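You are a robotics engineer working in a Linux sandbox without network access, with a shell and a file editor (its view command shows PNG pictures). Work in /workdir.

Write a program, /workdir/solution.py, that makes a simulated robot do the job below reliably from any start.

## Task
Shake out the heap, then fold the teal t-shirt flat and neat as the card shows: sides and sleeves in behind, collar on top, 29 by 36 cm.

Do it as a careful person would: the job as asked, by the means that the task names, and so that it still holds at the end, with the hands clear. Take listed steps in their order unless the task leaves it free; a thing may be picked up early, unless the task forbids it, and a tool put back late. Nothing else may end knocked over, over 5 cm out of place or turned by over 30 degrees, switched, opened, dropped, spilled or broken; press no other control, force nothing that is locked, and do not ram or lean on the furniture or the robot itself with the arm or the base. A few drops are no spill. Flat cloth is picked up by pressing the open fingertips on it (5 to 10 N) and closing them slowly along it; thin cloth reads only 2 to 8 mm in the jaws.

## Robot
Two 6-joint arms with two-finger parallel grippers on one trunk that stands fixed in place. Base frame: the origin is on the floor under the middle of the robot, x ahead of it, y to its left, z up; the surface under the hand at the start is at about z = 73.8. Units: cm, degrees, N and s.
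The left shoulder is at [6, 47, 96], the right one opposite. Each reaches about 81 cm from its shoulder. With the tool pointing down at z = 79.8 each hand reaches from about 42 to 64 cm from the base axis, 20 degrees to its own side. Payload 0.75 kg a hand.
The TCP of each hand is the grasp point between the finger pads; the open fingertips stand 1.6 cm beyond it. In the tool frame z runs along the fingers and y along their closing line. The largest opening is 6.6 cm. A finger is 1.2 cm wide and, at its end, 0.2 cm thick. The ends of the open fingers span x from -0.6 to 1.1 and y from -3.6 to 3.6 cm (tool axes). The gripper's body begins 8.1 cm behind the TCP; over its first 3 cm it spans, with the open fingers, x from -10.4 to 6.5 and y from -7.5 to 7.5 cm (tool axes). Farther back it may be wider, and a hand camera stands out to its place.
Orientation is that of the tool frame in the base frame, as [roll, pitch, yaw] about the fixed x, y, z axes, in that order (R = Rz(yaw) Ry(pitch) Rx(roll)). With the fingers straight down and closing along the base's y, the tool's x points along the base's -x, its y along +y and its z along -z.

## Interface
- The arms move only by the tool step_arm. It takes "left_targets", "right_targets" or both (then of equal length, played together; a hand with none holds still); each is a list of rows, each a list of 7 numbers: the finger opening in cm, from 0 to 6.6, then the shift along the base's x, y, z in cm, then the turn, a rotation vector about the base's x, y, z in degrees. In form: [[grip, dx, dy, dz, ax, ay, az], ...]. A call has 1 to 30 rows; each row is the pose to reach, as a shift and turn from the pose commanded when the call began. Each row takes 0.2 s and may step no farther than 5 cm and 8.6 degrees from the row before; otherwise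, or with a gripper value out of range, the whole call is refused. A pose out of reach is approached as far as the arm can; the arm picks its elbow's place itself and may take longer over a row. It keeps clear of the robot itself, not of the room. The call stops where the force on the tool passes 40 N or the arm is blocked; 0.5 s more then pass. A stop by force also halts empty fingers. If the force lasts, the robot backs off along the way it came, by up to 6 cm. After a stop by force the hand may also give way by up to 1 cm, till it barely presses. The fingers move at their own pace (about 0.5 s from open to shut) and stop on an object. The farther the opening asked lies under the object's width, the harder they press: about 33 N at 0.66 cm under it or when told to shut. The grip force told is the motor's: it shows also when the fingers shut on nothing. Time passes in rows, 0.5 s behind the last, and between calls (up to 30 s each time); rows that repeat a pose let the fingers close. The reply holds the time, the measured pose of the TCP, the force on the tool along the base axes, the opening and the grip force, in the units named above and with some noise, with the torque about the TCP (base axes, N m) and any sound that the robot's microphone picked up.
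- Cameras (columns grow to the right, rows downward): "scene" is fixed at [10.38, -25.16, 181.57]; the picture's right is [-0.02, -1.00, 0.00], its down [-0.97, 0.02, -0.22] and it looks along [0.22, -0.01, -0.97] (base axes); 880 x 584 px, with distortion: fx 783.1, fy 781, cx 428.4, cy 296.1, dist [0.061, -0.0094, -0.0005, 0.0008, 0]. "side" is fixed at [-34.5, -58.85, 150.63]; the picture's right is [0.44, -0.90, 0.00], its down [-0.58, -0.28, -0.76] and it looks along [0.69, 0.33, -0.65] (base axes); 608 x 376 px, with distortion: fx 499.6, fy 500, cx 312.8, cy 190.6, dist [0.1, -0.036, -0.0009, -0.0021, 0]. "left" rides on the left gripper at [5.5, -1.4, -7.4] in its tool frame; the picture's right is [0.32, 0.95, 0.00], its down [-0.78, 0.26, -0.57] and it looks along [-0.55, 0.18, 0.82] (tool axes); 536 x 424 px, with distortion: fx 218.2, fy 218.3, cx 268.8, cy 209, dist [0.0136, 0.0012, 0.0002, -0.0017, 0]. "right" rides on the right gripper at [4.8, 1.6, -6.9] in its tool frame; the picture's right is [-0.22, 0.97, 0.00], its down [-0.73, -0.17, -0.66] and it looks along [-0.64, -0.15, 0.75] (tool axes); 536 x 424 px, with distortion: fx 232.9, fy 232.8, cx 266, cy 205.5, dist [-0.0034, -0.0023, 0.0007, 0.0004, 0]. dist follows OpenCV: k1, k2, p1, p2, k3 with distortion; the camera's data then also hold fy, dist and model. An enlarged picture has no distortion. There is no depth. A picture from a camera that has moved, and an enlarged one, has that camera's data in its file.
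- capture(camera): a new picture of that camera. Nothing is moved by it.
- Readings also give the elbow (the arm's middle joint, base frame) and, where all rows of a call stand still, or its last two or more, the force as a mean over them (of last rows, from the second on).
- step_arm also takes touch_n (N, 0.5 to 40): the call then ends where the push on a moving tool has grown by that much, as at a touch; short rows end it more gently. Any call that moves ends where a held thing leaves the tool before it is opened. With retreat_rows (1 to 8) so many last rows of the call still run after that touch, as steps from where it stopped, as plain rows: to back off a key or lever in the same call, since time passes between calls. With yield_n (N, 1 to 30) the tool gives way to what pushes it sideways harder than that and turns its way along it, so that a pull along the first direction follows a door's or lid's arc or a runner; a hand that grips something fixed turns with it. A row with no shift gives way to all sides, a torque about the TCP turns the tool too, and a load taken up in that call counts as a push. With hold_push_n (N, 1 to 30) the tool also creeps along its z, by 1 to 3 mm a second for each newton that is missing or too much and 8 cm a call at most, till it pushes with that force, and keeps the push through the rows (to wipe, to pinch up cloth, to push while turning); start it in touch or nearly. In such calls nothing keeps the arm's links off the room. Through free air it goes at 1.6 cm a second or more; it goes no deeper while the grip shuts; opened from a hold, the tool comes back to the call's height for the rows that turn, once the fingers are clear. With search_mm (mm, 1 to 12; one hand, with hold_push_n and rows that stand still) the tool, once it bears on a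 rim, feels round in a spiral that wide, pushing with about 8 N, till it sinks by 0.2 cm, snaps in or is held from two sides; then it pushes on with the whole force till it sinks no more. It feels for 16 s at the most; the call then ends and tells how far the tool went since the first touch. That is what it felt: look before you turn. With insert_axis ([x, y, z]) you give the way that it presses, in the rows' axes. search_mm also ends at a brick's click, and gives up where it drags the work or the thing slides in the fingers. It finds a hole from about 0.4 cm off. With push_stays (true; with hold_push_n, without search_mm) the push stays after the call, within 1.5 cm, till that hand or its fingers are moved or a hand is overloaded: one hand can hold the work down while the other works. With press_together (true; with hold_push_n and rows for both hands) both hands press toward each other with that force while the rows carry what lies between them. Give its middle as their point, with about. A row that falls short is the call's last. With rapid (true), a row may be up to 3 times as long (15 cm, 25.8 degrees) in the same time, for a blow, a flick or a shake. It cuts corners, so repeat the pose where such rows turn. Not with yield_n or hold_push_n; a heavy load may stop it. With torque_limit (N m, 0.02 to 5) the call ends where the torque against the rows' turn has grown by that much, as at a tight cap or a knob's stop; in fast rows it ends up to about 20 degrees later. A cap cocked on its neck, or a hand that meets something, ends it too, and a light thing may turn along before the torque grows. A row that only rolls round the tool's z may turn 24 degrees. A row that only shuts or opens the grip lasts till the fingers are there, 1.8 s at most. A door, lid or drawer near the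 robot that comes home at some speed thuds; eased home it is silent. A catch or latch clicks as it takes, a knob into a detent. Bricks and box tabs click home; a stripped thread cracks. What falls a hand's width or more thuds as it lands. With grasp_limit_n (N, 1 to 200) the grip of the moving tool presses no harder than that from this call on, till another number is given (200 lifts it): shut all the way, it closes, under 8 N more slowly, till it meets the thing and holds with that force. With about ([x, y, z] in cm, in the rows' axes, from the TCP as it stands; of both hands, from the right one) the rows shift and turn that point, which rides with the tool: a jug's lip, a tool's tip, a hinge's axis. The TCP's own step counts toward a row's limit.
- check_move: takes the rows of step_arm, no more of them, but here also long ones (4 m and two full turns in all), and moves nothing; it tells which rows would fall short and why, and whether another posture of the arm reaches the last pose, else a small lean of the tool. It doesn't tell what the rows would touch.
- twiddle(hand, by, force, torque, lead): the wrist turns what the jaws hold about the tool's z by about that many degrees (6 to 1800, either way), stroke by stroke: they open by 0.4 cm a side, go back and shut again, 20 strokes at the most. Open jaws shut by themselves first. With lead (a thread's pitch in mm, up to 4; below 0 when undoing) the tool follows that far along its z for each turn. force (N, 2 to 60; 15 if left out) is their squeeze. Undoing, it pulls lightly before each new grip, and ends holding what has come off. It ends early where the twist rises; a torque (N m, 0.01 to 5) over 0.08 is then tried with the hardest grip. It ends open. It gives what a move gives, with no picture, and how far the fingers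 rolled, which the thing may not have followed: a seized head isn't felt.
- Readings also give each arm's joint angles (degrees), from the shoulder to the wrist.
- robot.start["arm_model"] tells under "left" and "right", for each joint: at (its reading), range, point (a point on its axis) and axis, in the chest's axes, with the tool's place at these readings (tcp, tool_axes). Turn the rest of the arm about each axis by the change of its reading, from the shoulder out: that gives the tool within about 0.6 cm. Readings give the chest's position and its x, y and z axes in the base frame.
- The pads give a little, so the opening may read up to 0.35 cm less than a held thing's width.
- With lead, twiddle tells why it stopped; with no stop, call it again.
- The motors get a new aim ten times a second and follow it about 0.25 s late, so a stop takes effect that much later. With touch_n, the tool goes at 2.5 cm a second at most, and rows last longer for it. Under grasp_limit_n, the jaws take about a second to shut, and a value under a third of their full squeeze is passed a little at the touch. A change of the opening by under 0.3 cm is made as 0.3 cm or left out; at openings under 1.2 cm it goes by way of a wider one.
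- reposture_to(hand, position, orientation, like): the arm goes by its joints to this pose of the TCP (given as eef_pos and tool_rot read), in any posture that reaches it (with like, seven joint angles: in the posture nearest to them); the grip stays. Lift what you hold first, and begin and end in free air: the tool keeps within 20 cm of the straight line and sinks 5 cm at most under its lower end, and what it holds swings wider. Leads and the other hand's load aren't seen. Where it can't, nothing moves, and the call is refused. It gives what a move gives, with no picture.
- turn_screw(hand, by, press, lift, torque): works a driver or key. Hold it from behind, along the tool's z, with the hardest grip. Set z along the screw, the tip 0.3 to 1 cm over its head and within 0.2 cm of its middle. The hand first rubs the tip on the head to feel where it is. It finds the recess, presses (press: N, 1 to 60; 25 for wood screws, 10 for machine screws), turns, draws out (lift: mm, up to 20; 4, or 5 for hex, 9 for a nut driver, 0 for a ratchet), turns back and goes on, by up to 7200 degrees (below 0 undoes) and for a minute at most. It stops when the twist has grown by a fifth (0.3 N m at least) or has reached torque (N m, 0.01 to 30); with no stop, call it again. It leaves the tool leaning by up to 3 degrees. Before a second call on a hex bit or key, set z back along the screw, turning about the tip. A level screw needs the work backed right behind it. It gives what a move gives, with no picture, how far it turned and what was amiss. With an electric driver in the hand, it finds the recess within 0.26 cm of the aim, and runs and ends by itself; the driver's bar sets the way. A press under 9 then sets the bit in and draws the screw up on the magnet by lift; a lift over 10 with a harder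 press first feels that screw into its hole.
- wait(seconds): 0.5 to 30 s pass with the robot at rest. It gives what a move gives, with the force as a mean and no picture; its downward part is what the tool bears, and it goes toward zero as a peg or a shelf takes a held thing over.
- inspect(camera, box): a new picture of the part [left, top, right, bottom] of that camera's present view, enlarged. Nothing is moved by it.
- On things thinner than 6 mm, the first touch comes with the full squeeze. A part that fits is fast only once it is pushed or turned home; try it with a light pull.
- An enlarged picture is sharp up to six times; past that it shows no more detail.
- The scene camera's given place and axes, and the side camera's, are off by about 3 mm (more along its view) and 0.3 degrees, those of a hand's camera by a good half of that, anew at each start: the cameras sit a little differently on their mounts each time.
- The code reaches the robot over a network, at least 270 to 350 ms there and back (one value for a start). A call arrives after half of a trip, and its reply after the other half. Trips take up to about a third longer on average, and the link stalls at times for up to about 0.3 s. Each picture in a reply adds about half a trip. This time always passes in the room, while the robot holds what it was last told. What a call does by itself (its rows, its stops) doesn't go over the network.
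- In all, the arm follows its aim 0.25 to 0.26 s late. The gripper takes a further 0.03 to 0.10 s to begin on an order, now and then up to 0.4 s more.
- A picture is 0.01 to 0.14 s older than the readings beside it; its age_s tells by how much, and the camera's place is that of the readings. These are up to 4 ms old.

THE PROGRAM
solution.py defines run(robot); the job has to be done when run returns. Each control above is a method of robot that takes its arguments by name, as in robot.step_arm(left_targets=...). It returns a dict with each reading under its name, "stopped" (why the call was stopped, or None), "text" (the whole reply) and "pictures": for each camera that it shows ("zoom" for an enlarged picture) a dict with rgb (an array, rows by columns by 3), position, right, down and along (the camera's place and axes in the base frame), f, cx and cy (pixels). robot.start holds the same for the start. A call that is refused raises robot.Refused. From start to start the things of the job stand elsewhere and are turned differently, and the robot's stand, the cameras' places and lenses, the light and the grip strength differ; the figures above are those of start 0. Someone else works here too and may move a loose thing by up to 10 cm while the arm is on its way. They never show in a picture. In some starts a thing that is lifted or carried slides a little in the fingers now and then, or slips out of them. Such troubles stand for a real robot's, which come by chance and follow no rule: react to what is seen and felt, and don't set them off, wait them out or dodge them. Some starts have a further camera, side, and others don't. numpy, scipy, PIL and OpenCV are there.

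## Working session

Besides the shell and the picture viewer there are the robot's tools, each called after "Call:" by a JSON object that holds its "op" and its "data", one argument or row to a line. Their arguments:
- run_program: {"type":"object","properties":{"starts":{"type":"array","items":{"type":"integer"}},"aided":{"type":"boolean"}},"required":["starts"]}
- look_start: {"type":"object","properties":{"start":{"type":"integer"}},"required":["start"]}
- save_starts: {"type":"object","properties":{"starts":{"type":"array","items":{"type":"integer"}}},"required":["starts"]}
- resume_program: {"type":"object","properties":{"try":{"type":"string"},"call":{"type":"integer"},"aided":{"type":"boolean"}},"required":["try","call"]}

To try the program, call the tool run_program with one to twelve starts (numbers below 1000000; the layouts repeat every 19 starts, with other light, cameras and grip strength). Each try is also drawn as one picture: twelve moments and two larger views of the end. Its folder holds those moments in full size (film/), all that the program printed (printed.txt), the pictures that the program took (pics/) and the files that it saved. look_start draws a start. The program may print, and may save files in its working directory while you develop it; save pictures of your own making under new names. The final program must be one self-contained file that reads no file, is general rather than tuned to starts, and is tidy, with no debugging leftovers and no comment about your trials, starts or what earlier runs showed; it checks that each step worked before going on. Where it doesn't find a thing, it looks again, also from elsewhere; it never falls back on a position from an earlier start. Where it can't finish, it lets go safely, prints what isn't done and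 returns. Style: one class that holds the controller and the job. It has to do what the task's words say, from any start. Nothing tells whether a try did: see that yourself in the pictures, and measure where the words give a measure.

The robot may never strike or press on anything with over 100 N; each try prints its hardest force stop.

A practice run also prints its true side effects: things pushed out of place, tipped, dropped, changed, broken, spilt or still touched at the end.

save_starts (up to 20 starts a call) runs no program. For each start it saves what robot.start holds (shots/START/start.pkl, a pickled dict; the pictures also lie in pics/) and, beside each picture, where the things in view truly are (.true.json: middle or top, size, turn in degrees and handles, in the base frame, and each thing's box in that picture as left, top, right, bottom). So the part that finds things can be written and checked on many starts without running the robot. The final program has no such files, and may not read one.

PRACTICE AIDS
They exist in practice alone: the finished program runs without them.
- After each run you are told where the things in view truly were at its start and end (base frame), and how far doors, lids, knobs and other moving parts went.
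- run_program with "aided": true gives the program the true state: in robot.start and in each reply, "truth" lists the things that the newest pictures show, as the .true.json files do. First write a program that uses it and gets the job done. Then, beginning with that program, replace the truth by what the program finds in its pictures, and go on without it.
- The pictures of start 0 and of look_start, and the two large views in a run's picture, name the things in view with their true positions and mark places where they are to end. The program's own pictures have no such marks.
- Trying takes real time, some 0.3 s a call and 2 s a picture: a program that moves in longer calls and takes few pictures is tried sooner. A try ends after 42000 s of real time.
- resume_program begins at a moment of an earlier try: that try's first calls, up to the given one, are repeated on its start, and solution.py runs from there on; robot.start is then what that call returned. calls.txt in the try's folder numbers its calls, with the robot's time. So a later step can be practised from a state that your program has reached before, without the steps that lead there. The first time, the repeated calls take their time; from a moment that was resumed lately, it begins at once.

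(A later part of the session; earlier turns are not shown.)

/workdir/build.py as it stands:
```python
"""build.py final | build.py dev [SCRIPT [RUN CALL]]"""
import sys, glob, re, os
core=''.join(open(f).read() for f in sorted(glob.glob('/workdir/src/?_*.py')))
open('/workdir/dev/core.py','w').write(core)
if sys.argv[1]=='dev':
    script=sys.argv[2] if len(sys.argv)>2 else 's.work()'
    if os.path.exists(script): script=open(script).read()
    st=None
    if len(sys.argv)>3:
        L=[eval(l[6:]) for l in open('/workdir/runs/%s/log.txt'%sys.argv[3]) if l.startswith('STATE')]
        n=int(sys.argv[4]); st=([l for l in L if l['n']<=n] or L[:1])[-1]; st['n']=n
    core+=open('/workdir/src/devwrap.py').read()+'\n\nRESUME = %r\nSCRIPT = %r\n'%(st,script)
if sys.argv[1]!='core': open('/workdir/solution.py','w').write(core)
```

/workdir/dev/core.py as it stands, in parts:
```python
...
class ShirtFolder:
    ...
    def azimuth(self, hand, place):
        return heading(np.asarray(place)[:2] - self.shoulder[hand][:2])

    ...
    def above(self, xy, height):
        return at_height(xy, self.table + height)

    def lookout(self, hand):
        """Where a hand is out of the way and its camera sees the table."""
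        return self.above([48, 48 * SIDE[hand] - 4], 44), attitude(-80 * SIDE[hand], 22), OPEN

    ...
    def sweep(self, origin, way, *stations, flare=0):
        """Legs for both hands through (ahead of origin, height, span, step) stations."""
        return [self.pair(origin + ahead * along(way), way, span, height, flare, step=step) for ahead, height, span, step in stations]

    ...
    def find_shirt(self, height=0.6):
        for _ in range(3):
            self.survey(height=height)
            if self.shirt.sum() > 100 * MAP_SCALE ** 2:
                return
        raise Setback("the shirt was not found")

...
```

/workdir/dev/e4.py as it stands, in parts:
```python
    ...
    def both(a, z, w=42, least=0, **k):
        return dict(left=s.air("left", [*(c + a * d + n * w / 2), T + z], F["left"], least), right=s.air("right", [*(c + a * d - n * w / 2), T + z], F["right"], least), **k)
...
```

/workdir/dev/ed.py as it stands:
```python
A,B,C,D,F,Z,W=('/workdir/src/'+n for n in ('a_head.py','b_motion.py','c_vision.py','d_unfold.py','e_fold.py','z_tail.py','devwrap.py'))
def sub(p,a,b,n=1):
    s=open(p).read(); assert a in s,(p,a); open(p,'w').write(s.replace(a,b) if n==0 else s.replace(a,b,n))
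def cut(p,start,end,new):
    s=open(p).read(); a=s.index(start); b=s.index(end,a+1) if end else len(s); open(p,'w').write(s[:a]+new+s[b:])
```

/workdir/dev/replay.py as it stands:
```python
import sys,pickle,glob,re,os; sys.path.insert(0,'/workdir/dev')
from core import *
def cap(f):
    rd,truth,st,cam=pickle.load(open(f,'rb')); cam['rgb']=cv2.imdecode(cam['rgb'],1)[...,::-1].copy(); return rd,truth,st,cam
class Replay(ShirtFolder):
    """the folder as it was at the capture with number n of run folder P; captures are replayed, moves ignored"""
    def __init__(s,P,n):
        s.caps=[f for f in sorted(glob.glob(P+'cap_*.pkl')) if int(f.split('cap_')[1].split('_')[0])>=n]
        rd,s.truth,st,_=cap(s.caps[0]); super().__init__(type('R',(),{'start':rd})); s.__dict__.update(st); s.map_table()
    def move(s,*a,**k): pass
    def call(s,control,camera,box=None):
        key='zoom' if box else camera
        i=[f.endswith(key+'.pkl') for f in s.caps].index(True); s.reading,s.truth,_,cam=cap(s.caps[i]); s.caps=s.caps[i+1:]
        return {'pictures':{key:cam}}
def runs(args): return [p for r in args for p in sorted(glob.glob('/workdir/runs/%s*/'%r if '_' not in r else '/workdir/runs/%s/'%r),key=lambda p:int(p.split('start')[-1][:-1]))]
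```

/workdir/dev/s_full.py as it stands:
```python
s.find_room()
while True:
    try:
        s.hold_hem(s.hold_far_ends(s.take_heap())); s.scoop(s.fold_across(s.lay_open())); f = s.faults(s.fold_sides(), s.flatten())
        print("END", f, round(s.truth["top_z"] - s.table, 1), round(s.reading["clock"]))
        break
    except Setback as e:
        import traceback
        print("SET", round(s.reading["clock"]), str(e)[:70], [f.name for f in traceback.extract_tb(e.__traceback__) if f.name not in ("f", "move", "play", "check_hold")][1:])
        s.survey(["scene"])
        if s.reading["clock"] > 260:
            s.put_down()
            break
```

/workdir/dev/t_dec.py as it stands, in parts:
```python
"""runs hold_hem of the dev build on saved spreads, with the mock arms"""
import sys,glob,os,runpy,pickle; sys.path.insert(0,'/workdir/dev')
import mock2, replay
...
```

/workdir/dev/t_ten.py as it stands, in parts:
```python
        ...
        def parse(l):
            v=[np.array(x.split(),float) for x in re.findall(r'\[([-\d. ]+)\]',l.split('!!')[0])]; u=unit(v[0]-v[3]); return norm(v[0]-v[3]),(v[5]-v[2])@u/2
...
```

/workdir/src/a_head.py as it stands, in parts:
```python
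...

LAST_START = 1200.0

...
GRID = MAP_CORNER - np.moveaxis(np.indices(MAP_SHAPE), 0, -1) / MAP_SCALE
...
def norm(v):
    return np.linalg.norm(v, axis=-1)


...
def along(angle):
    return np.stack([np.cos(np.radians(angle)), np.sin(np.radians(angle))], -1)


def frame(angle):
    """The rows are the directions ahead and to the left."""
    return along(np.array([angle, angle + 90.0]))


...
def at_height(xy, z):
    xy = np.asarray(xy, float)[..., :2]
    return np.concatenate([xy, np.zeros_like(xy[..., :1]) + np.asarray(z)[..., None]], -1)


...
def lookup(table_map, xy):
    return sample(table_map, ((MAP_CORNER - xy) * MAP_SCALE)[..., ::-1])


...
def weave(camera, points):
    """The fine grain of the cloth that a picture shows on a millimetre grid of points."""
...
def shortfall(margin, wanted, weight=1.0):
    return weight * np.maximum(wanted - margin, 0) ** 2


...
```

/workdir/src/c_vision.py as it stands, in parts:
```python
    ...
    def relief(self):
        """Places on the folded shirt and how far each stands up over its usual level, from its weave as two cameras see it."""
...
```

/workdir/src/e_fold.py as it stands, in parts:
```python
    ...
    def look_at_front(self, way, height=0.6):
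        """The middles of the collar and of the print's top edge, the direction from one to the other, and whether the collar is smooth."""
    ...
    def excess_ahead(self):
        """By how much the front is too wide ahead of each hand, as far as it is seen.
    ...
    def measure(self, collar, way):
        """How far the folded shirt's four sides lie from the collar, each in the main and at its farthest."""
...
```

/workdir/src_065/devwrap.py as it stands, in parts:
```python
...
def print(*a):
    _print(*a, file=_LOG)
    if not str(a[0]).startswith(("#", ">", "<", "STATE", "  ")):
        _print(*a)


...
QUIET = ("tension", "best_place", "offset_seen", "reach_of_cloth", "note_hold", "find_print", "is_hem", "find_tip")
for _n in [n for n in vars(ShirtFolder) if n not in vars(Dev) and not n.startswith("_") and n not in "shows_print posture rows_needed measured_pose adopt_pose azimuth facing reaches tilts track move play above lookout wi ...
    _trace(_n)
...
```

View /workdir/view/a.png

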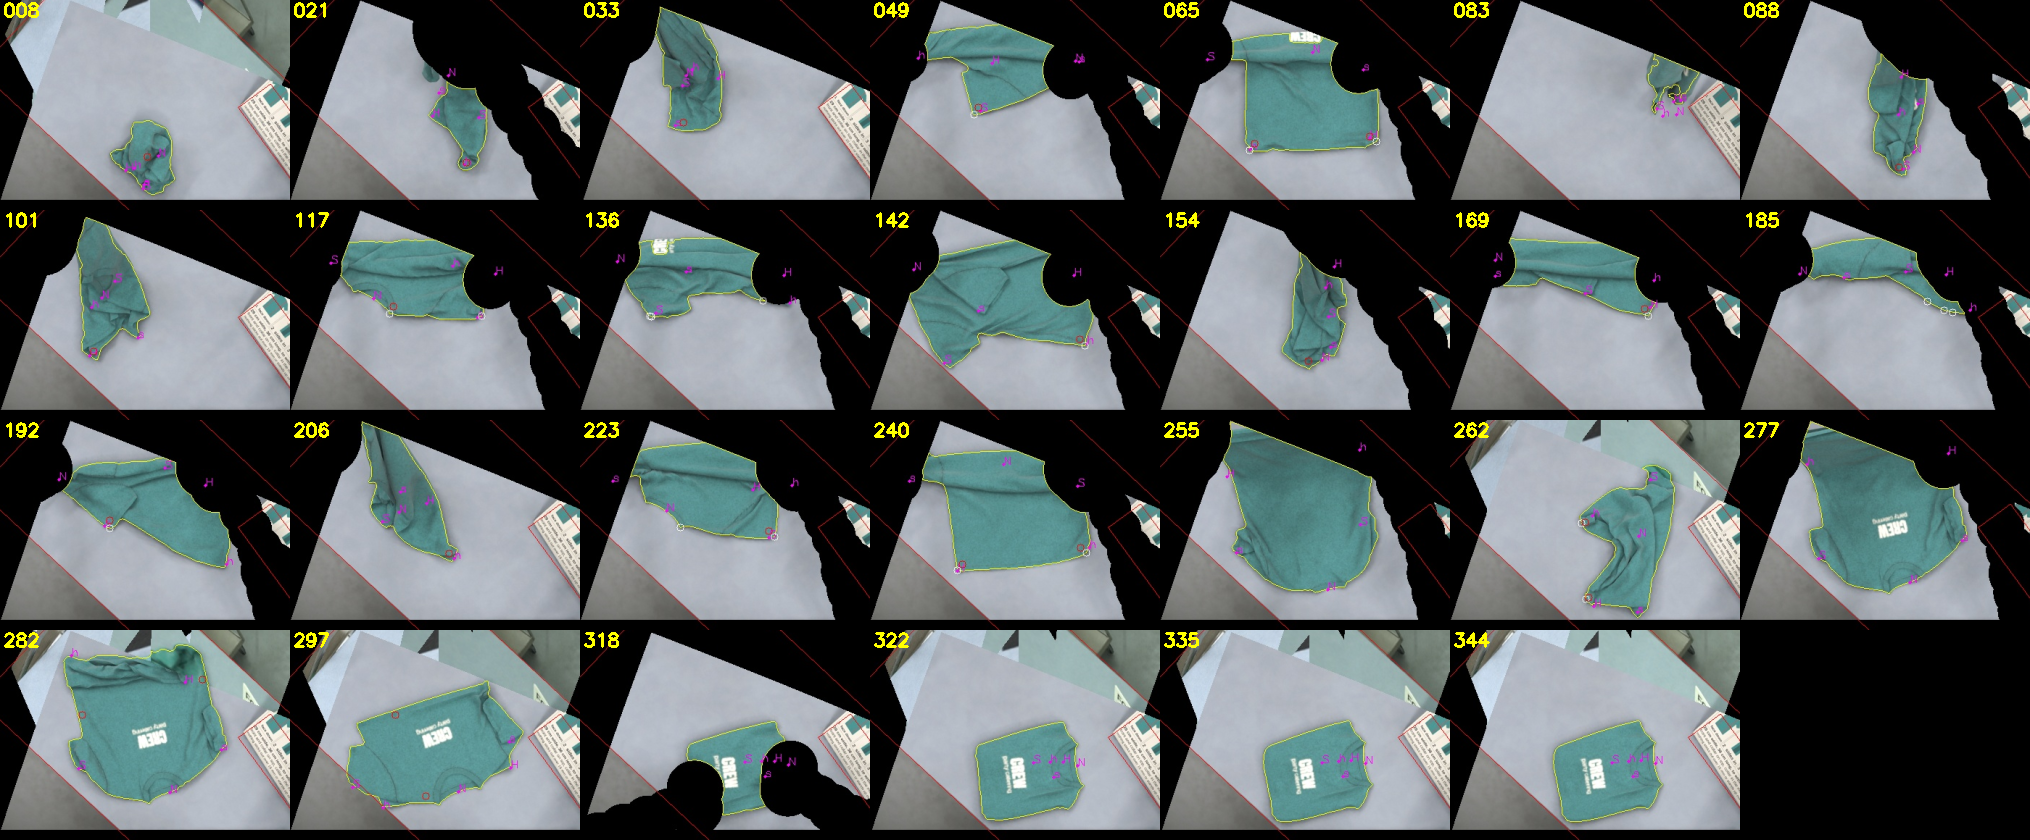

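```bash
cd /workdir; python3 build.py core; cd dev; cat > t_fill.py <<'EOF'
from replay import *
out=[]
for P in runs(sys.argv[1:]):
    L=open(P+'log.txt').read().split('\n'); nf=None
    for i,l in enumerate(L):
        if l[:1]=='#': n=int(l.split()[0][1:])
        if l.startswith('> faults'): nf=n+1; way=float(l.split()[2]); su=l.split()[3:]
        if l.startswith('END'): end=l; break
    if nf is None: continue
    s=Replay(P,nf); collar,o,w,sm=s.look_at_front(way,1.3); M=np.array(s.measure(collar,w))
    pts=GRID[s.shirt].astype(np.float32); r=cv2.minAreaRect(pts); A=len(pts)/16; fill=A/np.prod(np.array(r[1])+.25)
    cor=sorted(float(norm(pts-c).min()) for c in cv2.boxPoints(r))
    g=o+np.moveaxis(np.mgrid[-23:21:.2,-19:19:.2],0,-1)@frame(w); im=np.dstack([lookup(s.colours[...,c],g) for c in(2,1,0)]).astype(np.uint8).copy()
    nm=P.split('/')[-2].replace('_start','_'); 
    for c,t in(((0,0,0),3),((0,255,255) if s.__class__ and '[]' in end else (0,0,255),1)): cv2.putText(im,'%s %.2f %s'%(nm,fill,su[0] if su else ''),(2,12),0,.45,c,t)
    out.append((fill,im)); 
out.sort(key=lambda x:x[0]); ims=[o[1] for o in out]
while len(ims)%10: ims.append(ims[0]*0)
cv2.imwrite('/workdir/view/a.png',np.vstack([np.hstack(ims[i:i+10]) for i in range(0,len(ims),10)])); print([round(o[0],3) for o in out])
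EOF
python3 t_fill.py 058 060 061 064 065 066 067 068
```

```text
[np.float64(0.833), np.float64(0.853), np.float64(0.856), np.float64(0.857), np.float64(0.862), np.float64(0.863), np.float64(0.87), np.float64(0.871), np.float64(0.873), np.float64(0.874), np.float64(0.876), np.float64(0.876), np.float64(0.878), np.float64(0.878), np.float64(0.879), np.float64(0.882), np.float64(0.883), np.float64(0.884), np.float64(0.886), np.float64(0.886), np.float64(0.888), np.float64(0.89), np.float64(0.893), np.float64(0.894), np.float64(0.895), np.float64(0.896), np.float64(0.896), np.float64(0.898), np.float64(0.899), np.float64(0.909), np.float64(0.916), np.float64(0.921), np.float64(0.925), np.float64(0.932), np.float64(0.934)]
```

View /workdir/view/a.png

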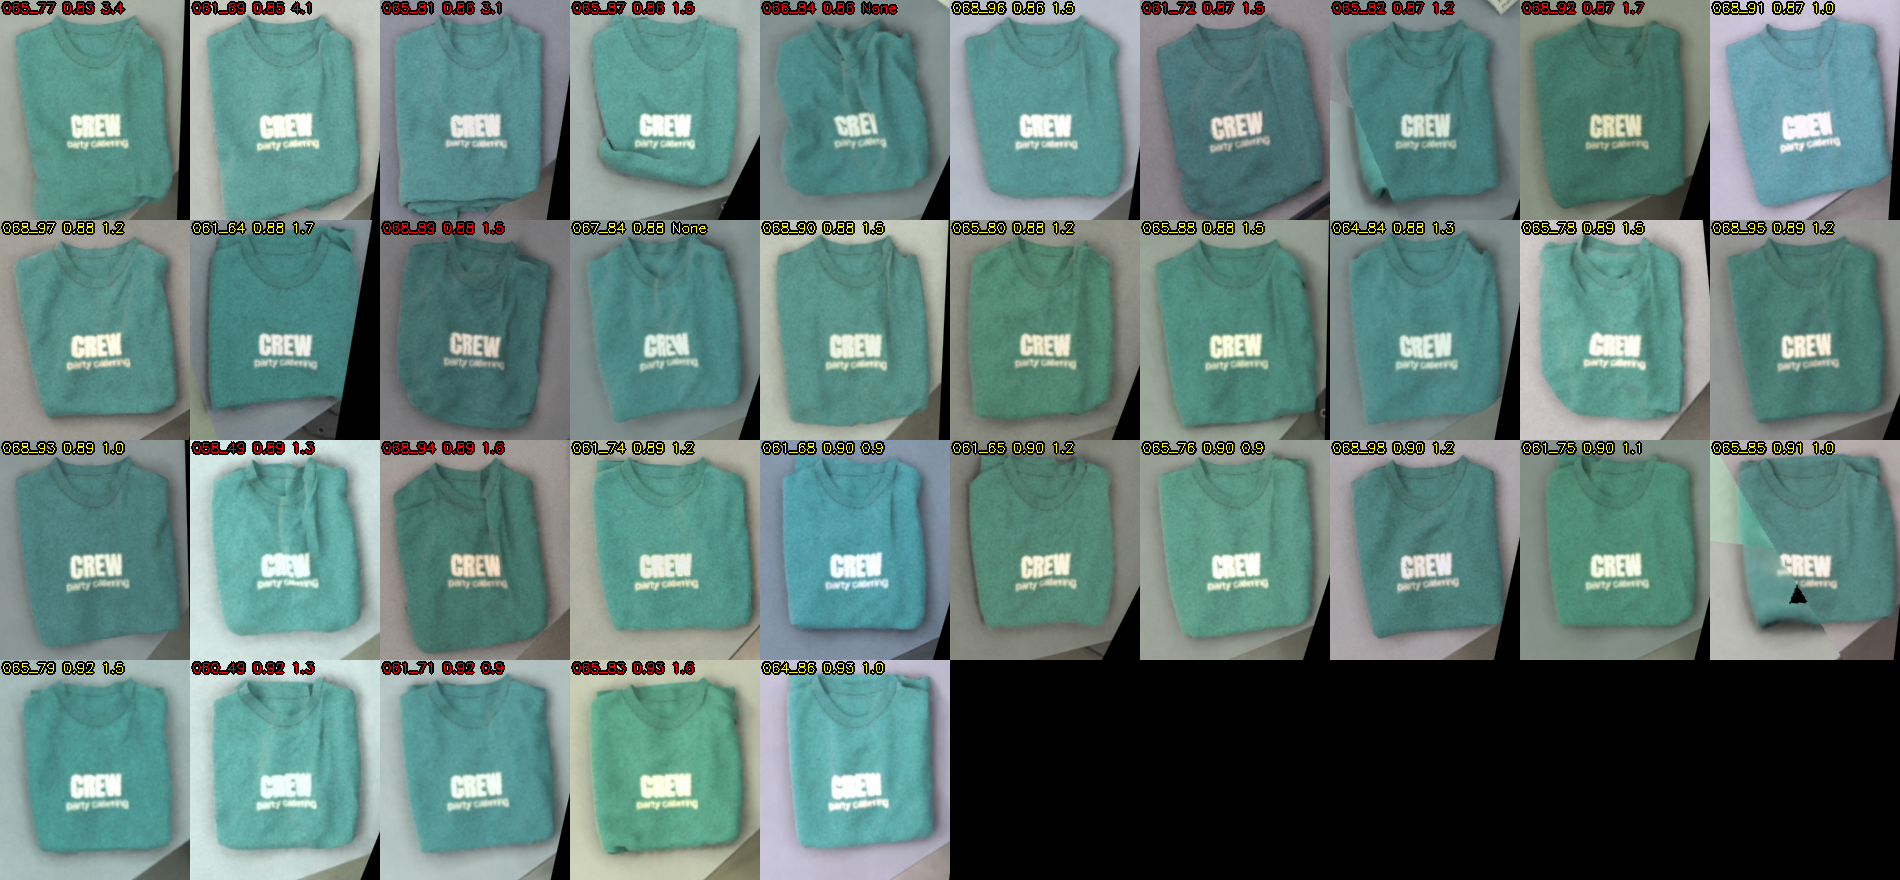

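```bash
cd /workdir; sed -i 's/LAST_START = 1200.0/LAST_START = 1300.0/' src/a_head.py; python3 build.py dev dev/s_full.py; (cd dev; timeout 300 python3 t_dry.py 2>&1 | cut -c1-40,250-); python3 build.py final; python3 -m pyflakes solution.py 2>&1 | head; python3 - <<'EOF'
import ast,re
src=open('/workdir/solution.py').read(); t=ast.parse(src)
names=[n.name for n in ast.walk(t) if isinstance(n,ast.FunctionDef)]+[x.id for n in t.body if isinstance(n,ast.Assign) for x in ast.walk(n.targets[0]) if isinstance(x,ast.Name)]
print([n for n in names if len(re.findall(r'\b'+n+r'\b',src))<2]); print(len(src.split('\n')),max(map(len,src.split('\n'))),sum(len(l)>130 for l in src.split('\n')))
EOF
sed -n 1,40p solution.py; sed -n '/def scoop/,/def pat/p' solution.py
```

```text
63 [[34.0, -9.0, 82.0], [34.0, 9.0, 82.00), ([38.0, -5.0], -4.0)] 632
1 [[34.0, -9.0, 82.0], [34.0, 9.0, 82.0]31.0, -13.0], 4.0)] 637
13 [[34.0, -9.0, 82.0], [36.0, 7.0, 80.018.0), ([35.0, -12.0], -2.0)] 632
15 [[34.0, -9.0, 82.0], [36.0, 6.0, 79.018.0), ([37.0, -12.0], 2.0)] 633
5 [[34.0, -9.0, 82.0], [34.0, 8.0, 82.0][34.0, -15.0], 14.0)] 635
9 [[34.0, -9.0, 82.0], [34.0, 9.0, 82.0]32.0, -12.0], -2.0)] 632
35 [[34.0, -9.0, 82.0], [37.0, 7.0, 79.0 ([38.0, -12.0], 4.0)] 636
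0 [[34.0, -9.0, 82.0], [38.0, 5.0, 77.0]0), ([33.0, -18.0], 12.0)] 636
python3.13: No module named pyflakes
['__init__']
1181 153 17
"""Shakes out a heaped t-shirt and folds it to 29 by 36 cm, front and collar on top.

Lengths are in cm, angles in degrees, places in the robot's base frame.
"""
import contextlib
import itertools
import re

import cv2
import numpy as np
from scipy import ndimage, optimize
from scipy.spatial.transform import Rotation

HANDS = ("left", "right")
OTHER = {"left": "right", "right": "left"}
SIDE = {"left": 1, "right": -1}
OPEN = 6.6
FINGERTIP = 1.6
UPPER_ARM, HAND_LENGTH = 30.3, 20.0
TABLE_REACH, NEAREST = 71.0, 26.0
TABLE_WIDTH, PLATE_FRONT = 70.0, 18.0
MIDDLE = np.array([45.0, -7.0])
UP = np.array([0.0, 0.0, 1.0])
FINGERS_DOWN = Rotation.from_euler("xyz", [180, 0, 180], degrees=True)

WIDTH, LENGTH, TOLERANCE, STICKS_OUT, STANDS_UP = 29.0, 36.0, 2.5, 1.5, 1.9
HEM_WIDTH, SHIRT_LENGTH, SLEEVE_SPAN, SLEEVES_TO_HEM, COLLAR_HANG = 47.5, 68.5, 69.0, 55.0, 39.0
COLLAR_DEPTH, COLLAR_TIPS, PRINT_TO_SHOULDER, PRINT_TO_HEM = 9.0, 0.8, 17.6, 47.1
PRINT_TO_CREASE, HELD_LINE, HALF_WIDTH, BALANCE, LEAD, FLARE = 16.8, 11.3, 14.0, 1.25, 9.5, 24
FRONTS = np.array([28.8, 24.6])

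LAST_START = 1300.0

CARD_WIDTH, CARD_DEPTH, CARD_HEIGHT = 36.0, 10.5, 19.6

# The table is mapped from above: rows run toward the robot, columns to its right.
MAP_CORNER, MAP_SCALE, MAP_SHAPE = np.array([105.0, 60.0]), 4, (400, 520)
GRID = MAP_CORNER - np.moveaxis(np.indices(MAP_SHAPE), 0, -1) / MAP_SCALE


    def scoop(self, way):
        """Takes all layers along the line of the left fold: at the shoulder, where they lie open, and at the crease."""
        _, origin, way, _ = self.look_at_front(way)
        middle, ahead = origin + HELD_LINE * along(way + 90), along(way)
        to_shoulder, to_crease = (self.reach_of_cloth(middle, way + turn) for turn in (180, 0))
        if not 31 < to_shoulder + to_crease < 37:
            raise Setback("the fold across is not where it should be")
        # The hem lies under the shoulder, short of its edge: the outer finger slides in till the inner one can come down on both.
        deeper = np.clip(to_shoulder - min(PRINT_TO_HEM - 2 * to_crease, PRINT_TO_SHOULDER) - 3.0, 0, 3.6)
        start, outer_tip = self.above(middle - (to_shoulder + 0.9) * ahead, 0), [0, -OPEN / 2 - 0.2, FINGERTIP]
        for roll in range(0, 40, 3):
            leaning, upright = (Rotation.from_rotvec(at_height(roll * ahead, 0), degrees=True) * attitude(way, 4 + lean, -90)
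                                for lean in (min(9 * deeper, 18), 0))
            if self.reaches("right", start + at_height([6, 2] @ frame(way), 2), upright.apply(UP)):
                break
        self.seat({"left": self.fingertips_at("left", middle + (to_crease - 1.7) * ahead, way - 90),
                   "right": (start - leaning.apply(outer_tip), leaning)}, {"left": 4.5, "right": OPEN})
        goal = self.aim["right"] + self.turn["right"].apply(outer_tip) + at_height(deeper * ahead, 0)
        self.move(*({"right": (goal - turn.apply(outer_tip), turn), "step": 0.7} for turn in (leaning, upright)), {"rows": 2}, hold_push_n=5)
        self.adopt_pose(["right"])
        # The left hand's shift evens out the two halves between the hands.
        self.shut({"left": self.turn["left"].apply([0, 0.35 * deeper - BALANCE, 0]) - 0.4 * UP, "right": at_height(3.1 * ahead, -0.7)}, 8, hold_push_n=4)

    def lay_sides(self, edge, way, span, fronts):
        """Trails the far side onto the table, then turns the front back over it; the held side slips in under it.
        Fronts says how much cloth is to lie on top ahead of each hand."""
        def leg(aheads, heights, step, flare):
            across = np.sqrt(span ** 2 - np.ptp(aheads) ** 2 - np.ptp(heights) ** 2) + 0.3
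            return {hand: self.pair(edge + ahead * along(way), way, across, height, flare)[hand]
                    for hand, (ahead, height) in zip(HANDS, np.broadcast(aheads, heights))} | {"step": step}

        ends = 49.4 - 2 * fronts
        edge = edge + [max(NEAREST + 0.5 - (edge + [ends[0], span / 2] @ frame(way))[0], 0), 0]
        self.move(*self.sweep(edge, way, *[(-9, height, span, 7) for height in (55, 51, 57)], flare=FLARE), {"rows": 2},
                  *self.sweep(edge, way, (-9, 51, span, 4), (3, 45.5, span, 4), (16, 37, span, 4), flare=FLARE),
                  leg(50 - fronts, fronts + 3, 3, FLARE))
        self.move(leg(52.5 - 1.5 * fronts, 14, 3.5, FLARE / 2), leg(ends, 3, 2.5, 0))
        self.check_hold()

    def excess_ahead(self):
        """By how much the front is too wide ahead of each hand, as far as it is seen.
        What the near edge misses is shared between the width and the collar's place."""
        self.survey(["scene"], 1.5)
        way, steps = heading(self.aim["left"] - self.aim["right"]), np.arange(7, 22, 0.1)
        found = self.find_print(way)
        if not found:
            return np.zeros(2)
        bare = np.array([lookup(self.known & ~self.shirt, found[0] + down * along(way) + steps[:, None] * along(way + turn)) > 0.5
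                         for down, turn in ((8, -90), (-10, -90), (0, 90))])
        excess = (steps[bare.argmax(1)] - HALF_WIDTH) * bare.any(1)
        return (excess[:2] + 0.3 * excess[2]) * bare.any(1)[:2]

    def fold_sides(self):
        """Folds both sides in behind, again if the width comes out wrong. Tells the direction from collar to crease."""
        centre, way, rest = self.note_hold()
        span = rest + 3.5
        self.move(*self.sweep(centre, way, (0, 12, rest + 1, 3), (0, 35, span, 6), flare=FLARE))
        self.check_hold()

        def cost(place):
            return (sum(shortfall(lookup(self.access[hand], place(ahead, SIDE[hand] * 14)), margin)
                        for hand in HANDS for ahead, margin in ((0, 5), (25, 0)))
                    + shortfall(lookup(self.off_card, place(10, -22)), 6) + shortfall(lookup(self.on_table, place(-9, 18)), 1.5)
                    - sum(2 * lookup(self.in_view, place(ahead, 15)) for ahead in range(18, 27)))

        edge, way = self.best_place((35, -9, -4), cost)
        fronts = FRONTS
        for allowed in (1.1, 1.5, np.inf):
            self.lay_sides(edge, way, span, fronts)
            excess = self.excess_ahead()
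            if max(abs(excess)) < allowed:
                break
            fronts = np.clip(fronts - 0.85 * excess, FRONTS - 3, FRONTS + 3)
            fronts = np.clip(fronts, fronts.mean() - 3, fronts.mean() + 3)
            self.move(*self.sweep(edge, way, (8, 25, span, 6)))
        self.let_go(6.0, rise=1.0)
        return way + 90

    def pat(self, places, heights):
```

```bash
cd /workdir; awk 'length>128{print FILENAME":"FNR": "$0}' src/?_*.py
```

```text
src/b_motion.py:49:                            abs(shift[2]) / np.interp(out, [50, 60], [14, 5]), (before - after) / np.interp(out, [54, 60, 68], [30, 10, 5])))
src/b_motion.py:142:             short = dict(re.findall(r"(left|right) hand out of reach, approached as far as the arm can: rows? (\d+)", reply["text"]))
src/b_motion.py:179:         return [self.pair(origin + ahead * along(way), way, span, height, flare, step=step) for ahead, height, span, step in stations]
src/b_motion.py:217:             if all(before[hand][2] - self.aim[hand][2] < (2.0 if self.reading[hand + "_force"][2] > 3.2 else 0.3) for hand in poses):
src/b_motion.py:288:                           {hand: (self.above(MIDDLE, 70), self.azimuth(hand, MIDDLE))}, {hand: (self.above(MIDDLE, 9),), "step": 6})
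src/c_vision.py:132:         inner, outer = places[np.minimum(ahead, within) > 2.5], places[(np.minimum(ahead + 0.15 * within, within) < -2.5) & (ahead < 10)]
src/c_vision.py:188:             likeness = np.array([cv2.GaussianBlur(weave(fixed, self.above(grid, level)) * weave(camera, self.above(grid, level)), (0, 0), 6)
src/c_vision.py:254:             margins = [TABLE_REACH - out, out - 28, self.on_table - 2, GRID[..., 0] - np.maximum(NEAREST, 6 + 0.37 * abs(offset[..., 1]))]
src/d_unfold.py:11:         """Takes the shirt by its thickest part, and tells with which hand. If it has slipped from one hand, the other keeps it."""
src/d_unfold.py:56:                   {hand: (self.above(start + [29, 0], max(min(length, height) - 28, 10)),), other: self.lookout(other), "step": 6})
src/d_unfold.py:81:         self.move({hand: (at_height(self.aim[hand], max(self.aim[hand][2], self.table + 18)),) for hand in HANDS} | {"step": 4.5})
src/d_unfold.py:120:             return 0.003 * ahead + shortfall(-ahead, 9, 0.02) + (shortfall(-norm(places - ends[beside]), -35, 0.02) if beside else 0)
src/d_unfold.py:138:             left, right = (self.corner(lambda places: 0.025 * places @ along(way + aside) + shortfall(-places @ along(way), -low, 0.02))
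src/d_unfold.py:160:         self.move({hand: (at_height(self.aim[hand], max(self.aim[hand][2], self.table + 18)),) for hand in HANDS} | {"step": 4.5},
src/d_unfold.py:192:                     + shortfall(lookup(self.on_table, place(26, 24)), 3) + shortfall(lookup(self.on_table, place(4, 16)), 0, 0.3)
src/d_unfold.py:203:             self.move(*self.drape(collar - 3.5 * along(way), way, span, SHIRT_LENGTH, 27.5), *self.sweep(collar, way, (49, 22, span, 4)))
src/e_fold.py:4:         """The middles of the collar and of the print's top edge, the direction from one to the other, and whether the collar is smooth."""
src/e_fold.py:13:         """Takes the open shirt by its sides and lays it down with the hem's half behind. Tells the direction from collar to crease."""
src/e_fold.py:44:         # The hem lies under the shoulder, short of its edge: the outer finger slides in till the inner one can come down on both.
src/e_fold.py:55:         self.move(*({"right": (goal - turn.apply(outer_tip), turn), "step": 0.7} for turn in (leaning, upright)), {"rows": 2}, hold_push_n=5)
src/e_fold.py:58:         self.shut({"left": self.turn["left"].apply([0, 0.35 * deeper - BALANCE, 0]) - 0.4 * UP, "right": at_height(3.1 * ahead, -0.7)}, 8, hold_push_n=4)
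src/e_fold.py:84:         bare = np.array([lookup(self.known & ~self.shirt, found[0] + down * along(way) + steps[:, None] * along(way + turn)) > 0.5
```

```bash
cd /workdir; python3 build.py dev dev/s_full.py; (cd dev; timeout 300 python3 t_dry.py > /tmp/dry0.txt 2>&1; sed 's/ [0-9]*\/[0-9]*//' /tmp/mock/log.txt > /tmp/log0.txt; timeout 200 python3 t_dec.py >/tmp/dec0.txt 2>&1; sed 's/ [0-9]*\/[0-9]*//' /tmp/mock/log.txt >> /tmp/log0.txt); cp -r src src_068; cat > /tmp/e.py <<'EOF'
import sys,re; sys.path.insert(0,'/workdir/dev')
from ed import *
cut(A,"HANDS = (","# The table is mapped",'''# The robot and its stand.
HANDS = ("left", "right")
OTHER = {"left": "right", "right": "left"}
SIDE = {"left": 1, "right": -1}
UP = np.array([0.0, 0.0, 1.0])
FINGERS_DOWN = Rotation.from_euler("xyz", [180, 0, 180], degrees=True)
OPEN, FINGERTIP, UPPER_ARM, HAND_LENGTH = 6.6, 1.6, 30.3, 20.0
TABLE_REACH = 71.0                 # how far from its shoulder a hand can pinch on the table
PLATE_FRONT, NEAREST = 18.0, 26.0  # x of the trunk's front, and the least x for a hand beside it
MIDDLE = np.array([45.0, -7.0])    # a place that both hands reach well

# The things of the job.
TABLE_WIDTH = 70.0
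CARD_WIDTH, CARD_DEPTH, CARD_HEIGHT = 36.0, 10.5, 19.6
HEM_WIDTH, SHIRT_LENGTH, SLEEVE_SPAN, SLEEVES_TO_HEM, COLLAR_HANG = 47.5, 68.5, 69.0, 55.0, 39.0
COLLAR_DEPTH, COLLAR_TIPS, PRINT_TO_SHOULDER, PRINT_TO_HEM = 9.0, 0.8, 17.6, 47.1

# What the card asks for.
WIDTH, LENGTH, TOLERANCE, STICKS_OUT, STANDS_UP = 29.0, 36.0, 2.5, 1.5, 1.9

# How the shirt is folded.
PRINT_TO_CREASE = 16.8             # where it is held for the fold across, below the print's top edge
HELD_LINE, HALF_WIDTH = 11.3, 14.0  # where it is held for the side folds, and where these lie, from its middle
FRONTS = np.array([28.8, 24.6])    # cloth between each hand and the far side's fold
BALANCE = 1.25                     # how much more of the lower half than of the upper one is taken at the crease
LEAD = 9.5                         # how far the hands run ahead of cloth that they trail down
FLARE = 24                         # how far the left hand turns the crease outward
LAST_START = 1300.0                # s after which the job is not begun anew

'''.replace("HELD_LINE, HALF_WIDTH = 11.3, 14.0  # where it is held for the side folds, and where these lie, from its middle","HELD_LINE = 11.3                   # where it is held for the side folds, left of its middle\nHALF_WIDTH = 14.0                  # where the side folds are laid, before they settle"))
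for f in (B,C,D):
    s=open(f).read(); s=re.sub(r"at_height\(self\.aim\[hand\], max\(self\.aim\[hand\]\[2\], self\.table \+ (\d+)\)\)",r"self.raised(hand, \1)",s); open(f,'w').write(s)
sub(B,"    def lookout(self, hand):","    def raised(self, hand, height):\n        return at_height(self.aim[hand], max(self.aim[hand][2], self.table + height))\n\n    def lookout(self, hand):")
sub(B,"[14, 5]), (before - after)","[14, 5]),\n                           (before - after)")
sub(B,'''rows? (\\d+)", reply["text"]))''','''rows? (\\d+)",\n                                    reply["text"]))''')
sub(B,"flare, step=step) for ahead,","flare, step=step)\n                for ahead,")
sub(B,'''            if all(before[hand][2] - self.aim[hand][2] < (2.0 if self.reading[hand + "_force"][2] > 3.2 else 0.3) for hand in poses):''','''            if all(before[hand][2] - self.aim[hand][2] < (2.0 if self.reading[hand + "_force"][2] > 3.2 else 0.3)
                   for hand in poses):''')
sub(B,'''{hand: (self.raised(hand, 50),)},
                          {hand: (self.above(MIDDLE, 70), self.azimuth(hand, MIDDLE))}, {hand''','''{hand: (self.raised(hand, 50),)}, {hand: (self.above(MIDDLE, 70), self.azimuth(hand, MIDDLE))},
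                          {hand''')
sub(C,"        inner, outer = places[np.minimum(ahead, within) > 2.5], places[","        inner = places[np.minimum(ahead, within) > 2.5]\n        outer = places[")
sub(C,'''np.array([cv2.GaussianBlur(weave(fixed, self.above(grid, level)) * weave(camera, self.above(grid, level)), (0, 0), 6)
                                 for level in levels])''','''np.array([cv2.GaussianBlur(weave(fixed, points) * weave(camera, points), (0, 0), 6)
                                 for points in (self.above(grid, level) for level in levels)])''')
sub(C,"self.on_table - 2, GRID[..., 0]","self.on_table - 2,\n                       GRID[..., 0]")
sub(D,"with which hand. If it has slipped","with which hand.\n        If it has slipped")
sub(D,"10)),), other: self.lookout(other)","10)),),\n                   other: self.lookout(other)")
sub(D,"            return 0.003 * ahead + shortfall(-ahead, 9, 0.02) + (shortfall(-norm(places - ends[beside]), -35, 0.02) if beside else 0)","            away = norm(places - ends[beside]) if beside else 0\n            return 0.003 * ahead + shortfall(-ahead, 9, 0.02) + shortfall(-away, -35, 0.02)")
sub(D,"along(way + aside) + shortfall(-places @ along(way), -low, 0.02))\n                           for aside in (-40, 40))","along(way + aside)\n                                       + shortfall(-places @ along(way), -low, 0.02)) for aside in (-40, 40))")
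sub(D,"place(26, 24)), 3) + shortfall","place(26, 24)), 3)\n                    + shortfall")
sub(D,"27.5), *self.sweep(collar","27.5),\n                      *self.sweep(collar")
sub(F,"to the other, and whether the collar","to the other,\n        and whether the collar")
sub(F,"half behind. Tells the","half behind.\n        Tells the")
sub(F,"# The hem lies under the shoulder, short of its edge: the outer finger slides in till the inner one can come down on both.","# The hem ends short of the shoulder: the outer finger slides in till the inner one can come down on both.")
sub(F,'''(leaning, upright)), {"rows": 2}''','''(leaning, upright)),\n                  {"rows": 2}''')
sub(F,'''- 0.4 * UP, "right": at_height''','''- 0.4 * UP,\n                   "right": at_height''')
sub(F,'''        bare = np.array([lookup(self.known & ~self.shirt, found[0] + down * along(way) + steps[:, None] * along(way + turn)) > 0.5
                         for down, turn in ((8, -90), (-10, -90), (0, 90))])''','''        lines = [down * along(way) + steps[:, None] * along(way + turn) for down, turn in ((8, -90), (-10, -90), (0, 90))]
        bare = lookup(self.known & ~self.shirt, found[0] + lines) > 0.5''')
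EOF
python3 /tmp/e.py; awk 'length>128{print FILENAME":"FNR": "$0}' src/?_*.py; python3 build.py dev dev/s_full.py; (cd dev; timeout 300 python3 t_dry.py > /tmp/dry1.txt 2>&1; sed 's/ [0-9]*\/[0-9]*//' /tmp/mock/log.txt > /tmp/log1.txt; timeout 200 python3 t_dec.py >/tmp/dec1.txt 2>&1; sed 's/ [0-9]*\/[0-9]*//' /tmp/mock/log.txt >> /tmp/log1.txt); cmp /tmp/dry0.txt /tmp/dry1.txt; cmp /tmp/dec0.txt /tmp/dec1.txt; cmp /tmp/log0.txt /tmp/log1.txt; wc -l /tmp/log1.txt
```

```text
/tmp/log0.txt /tmp/log1.txt differ: byte 179, line 3
4883 /tmp/log1.txt
```

```bash
cd /workdir; diff /tmp/log0.txt /tmp/log1.txt | head -8 | cut -c1-220; diff /tmp/log0.txt /tmp/log1.txt | wc -l; python3 build.py final; cd dev; cat > t_end.py <<'EOF'
from replay import *
for P in runs(sys.argv[1:]):
    L=open(P+'log.txt').read().split('\n'); ne=nr=None
    for i,l in enumerate(L):
        if l[:1]=='#': n=int(l.split()[0][1:])
        if l.startswith('> excess'): ne=n+1
        if l.startswith('< excess'): ex=l
        if l.startswith('> relief'): nr=n-2
        if l.startswith('< flatten'): fl=l
    if nr is None: continue
    s=Replay(P,nr); s.find_shirt(1.3); r=s.relief()
    print(P[-3:-1],Replay(P,ne).excess_ahead().round(2),ex,np.percentile(r[1],99.7).round(2),fl)
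EOF
python3 t_end.py 068_start90 068_start91 068_start95
```

```text
2a3,4
> > raised right 12
> < raised [48.0, -52.0, 117.8]
5a8,9
> > raised left 12
> < raised [48.0, 44.0, 117.8]
21a26,27
> > raised right 14
682
90 [0.23 0.73] < excess_ahead [0.05, 0.15] 1.5 < flatten 1.5
91 [-0.24  0.56] < excess_ahead [-0.67, 0.13] 1.0 < flatten 1.0
95 [-0.99  0.71] < excess_ahead [-1.19, 0.01] 1.2 < flatten 1.2
```

```bash
cd /workdir; diff /tmp/log0.txt <(grep -v raised /tmp/log1.txt) | wc -l; sed -i 's/"shows_print posture/"raised shows_print posture/' src/devwrap.py; python3 build.py final; grep -c -e truth -e pickle -e 'open(' solution.py; grep -n 'open(' solution.py; md5sum solution.py; cp solution.py dev/final_069.py
```

```text
0
2
969:    def lay_open(self):
1188:                self.scoop(self.fold_across(self.lay_open()))
080e2e1e5eb810df39a9cc5df0d8ab4d  solution.py
```

Call:
{"op": "run_program", "data": {
  "starts": [100,101,102,103,104]
}}

```text
start 100: the program ran to its end; ended at 517 s after 226 calls; force stops 0; side effects: none; picture: runs/069_start100/film.png
truly, at the start (base frame, cm): teal t-shirt middle [39.4, -5.8, 78.4], its own corners (two of the hem, then the upper outer ends) [[43.0, -14.2, 73.2], [42.3, -11.2, 73.2], [49.2, -7.9, 75.6], [47.9, -7.7, 73.1]], the middle of its top edge [37.8, -3.1, 81.8], 10% lying open
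truly, at the end (base frame, cm): teal t-shirt middle [42.6, -7.5, 74.4], its own corners (two of the hem, then the upper outer ends) [[44.1, -17.2, 74.3], [46.6, -19.1, 74.4], [46.0, -9.3, 74.6], [40.0, -15.2, 73.1]], the middle of its top edge [47.0, -25.0, 73.7], 29% lying open; folding card middle [36.3, -55.1, 82.8], turned -136.0 degrees
The shirt is folded as the card shows.

start 101: the program ran to its end; ended at 2195 s after 988 calls; force stops 0; side effects: none; picture: runs/069_start101/film.png
truly, at the start (base frame, cm): teal t-shirt middle [36.5, -3.2, 78.9], its own corners (two of the hem, then the upper outer ends) [[29.5, 3.0, 74.9], [38.6, -2.7, 74.7], [21.9, -6.1, 75.7], [36.1, 5.9, 74.7]], the middle of its top edge [41.8, -13.4, 75.0], 12% lying open
truly, at the end (base frame, cm): teal t-shirt middle [49.5, -6.2, 78.4], its own corners (two of the hem, then the upper outer ends) [[46.0, -7.0, 80.9], [45.7, -17.6, 77.5], [38.3, -0.7, 77.1], [52.2, -6.9, 74.7]], the middle of its top edge [45.5, 5.7, 74.7], 14% lying open; folding card middle [35.0, -49.8, 84.4], turned -118.0 degrees
Beginning anew, as the shirt is folded, but its collar is 3.5 cm off the middle and its collar is crumpled.
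Beginning anew, as the shirt is folded, but it is 38.5 cm long.
Beginning anew, as the shirt is not folded: the shirt's corners lie out of reach.
Not done: the shirt is not folded: the hem's corners did not come free.

start 102: the program ran to its end; ended at 444 s after 202 calls; force stops 0; side effects: none; picture: runs/069_start102/film.png
truly, at the start (base frame, cm): teal t-shirt middle [35.7, -4.6, 78.4], its own corners (two of the hem, then the upper outer ends) [[32.8, 4.1, 73.2], [33.2, 1.0, 73.2], [26.1, -1.7, 75.6], [27.4, -1.9, 73.1]], the middle of its top edge [37.0, -7.4, 81.7], 10% lying open; folding card middle [41.0, -55.3, 82.8], turned -135.0 degrees
truly, at the end (base frame, cm): teal t-shirt middle [37.9, -3.6, 74.1], its own corners (two of the hem, then the upper outer ends) [[39.2, -14.1, 73.2], [29.5, -22.3, 73.2], [39.6, -8.1, 74.6], [34.4, -10.4, 73.1]], the middle of its top edge [42.3, -20.7, 73.2], 30% lying open; folding card middle [41.0, -55.3, 82.8], turned -135.0 degrees
The shirt is folded as the card shows.

start 103: the program ran to its end; ended at 1116 s after 519 calls; force stops 0; side effects: none; picture: runs/069_start103/film.png
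truly, at the start (base frame, cm): teal t-shirt middle [36.6, -7.2, 79.0], its own corners (two of the hem, then the upper outer ends) [[29.8, -0.7, 75.0], [38.7, -6.8, 74.8], [21.9, -9.4, 75.8], [36.5, 1.9, 74.7]], the middle of its top edge [41.4, -17.6, 75.1], 12% lying open; folding card middle [32.0, -56.7, 84.4], turned -117.0 degrees
truly, at the end (base frame, cm): teal t-shirt middle [45.5, -8.1, 75.8], its own corners (two of the hem, then the upper outer ends) [[52.0, -19.2, 74.8], [44.1, -25.4, 75.6], [52.2, -10.4, 75.6], [42.1, -14.8, 74.7]], the middle of its top edge [48.3, -25.5, 74.8], 28% lying open; folding card middle [32.0, -56.7, 84.4], turned -117.0 degrees
Beginning anew, as the shirt is folded, but its collar is 2.7 cm off the middle and its collar is crumpled.
The shirt is folded as the card shows.

start 104: the program ran to its end; ended at 416 s after 192 calls; force stops 0; side effects: none; picture: runs/069_start104/film.png
truly, at the start (base frame, cm): teal t-shirt middle [34.4, -8.9, 77.7], its own corners (two of the hem, then the upper outer ends) [[41.6, -14.9, 73.7], [32.3, -9.5, 73.5], [48.9, -5.5, 74.5], [35.1, -18.0, 73.4]], the middle of its top edge [28.8, 1.1, 73.8], 12% lying open; folding card middle [32.5, -56.7, 83.1], turned -112.0 degrees
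truly, at the end (base frame, cm): teal t-shirt middle [41.3, -8.9, 74.5], its own corners (two of the hem, then the upper outer ends) [[55.2, -21.5, 73.5], [45.2, -18.2, 73.4], [42.5, -15.1, 74.4], [41.3, -13.7, 73.4]], the middle of its top edge [49.0, -23.9, 73.5], 28% lying open; folding card middle [32.5, -56.7, 83.1], turned -112.0 degrees
The shirt is folded as the card shows.
```

```bash
cd /workdir; ls runs/069_start101; ls runs/069_start101/pics | wc -l; ls runs/069_start101/pics | head -12; cat runs/069_start101/pics/$(ls runs/069_start101/pics | grep json | head -1); head -30 runs/069_start101/calls.txt; cat runs/069_start101/printed.txt
```

```text
calls.txt
film
film.png
pics
printed.txt
solution.py
532
000_left.json
000_left.png
000_right.json
000_right.png
000_scene.json
000_scene.png
000_side.json
000_side.png
002_scene.json
002_scene.png
003_left.json
003_left.png
{"position": [28.43, 11.45, 110.53], "right": [-0.1547, 0.9876, 0.0237], "down": [0.76, 0.1038, 0.6416], "along": [0.6312, 0.1173, -0.7668], "f": 291.3, "cx": 262.0, "cy": 208.3, "fy": 291.4, "dist": [-0.0183, -0.01, 0.0001, -0.0015, 0], "model": "radial", "age_s": 0.107}1 2.1 s step_arm
2 2.4 s capture
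3 2.9 s capture
4 5.1 s step_arm
5 5.4 s capture
6 6.3 s capture
7 6.7 s capture
8 7.2 s capture
9 10.3 s step_arm
10 10.7 s capture
11 12.4 s step_arm
12 14.8 s step_arm
13 18.1 s step_arm
14 19.5 s step_arm
15 20.7 s step_arm
16 27.6 s step_arm
17 27.9 s capture
18 31.5 s step_arm
19 31.8 s capture
20 35.6 s step_arm
21 35.9 s capture
22 37.5 s step_arm
23 39.9 s step_arm
24 43.1 s step_arm
25 44.6 s step_arm
26 45.6 s step_arm
27 46.6 s step_arm
28 47.8 s step_arm
29 54.7 s step_arm
30 58.0 s step_arm
Beginning anew, as the shirt is folded, but its collar is 3.5 cm off the middle and its collar is crumpled.
Beginning anew, as the shirt is folded, but it is 38.5 cm long.
Beginning anew, as the shirt is not folded: the shirt's corners lie out of reach.
Not done: the shirt is not folded: the hem's corners did not come free.
```

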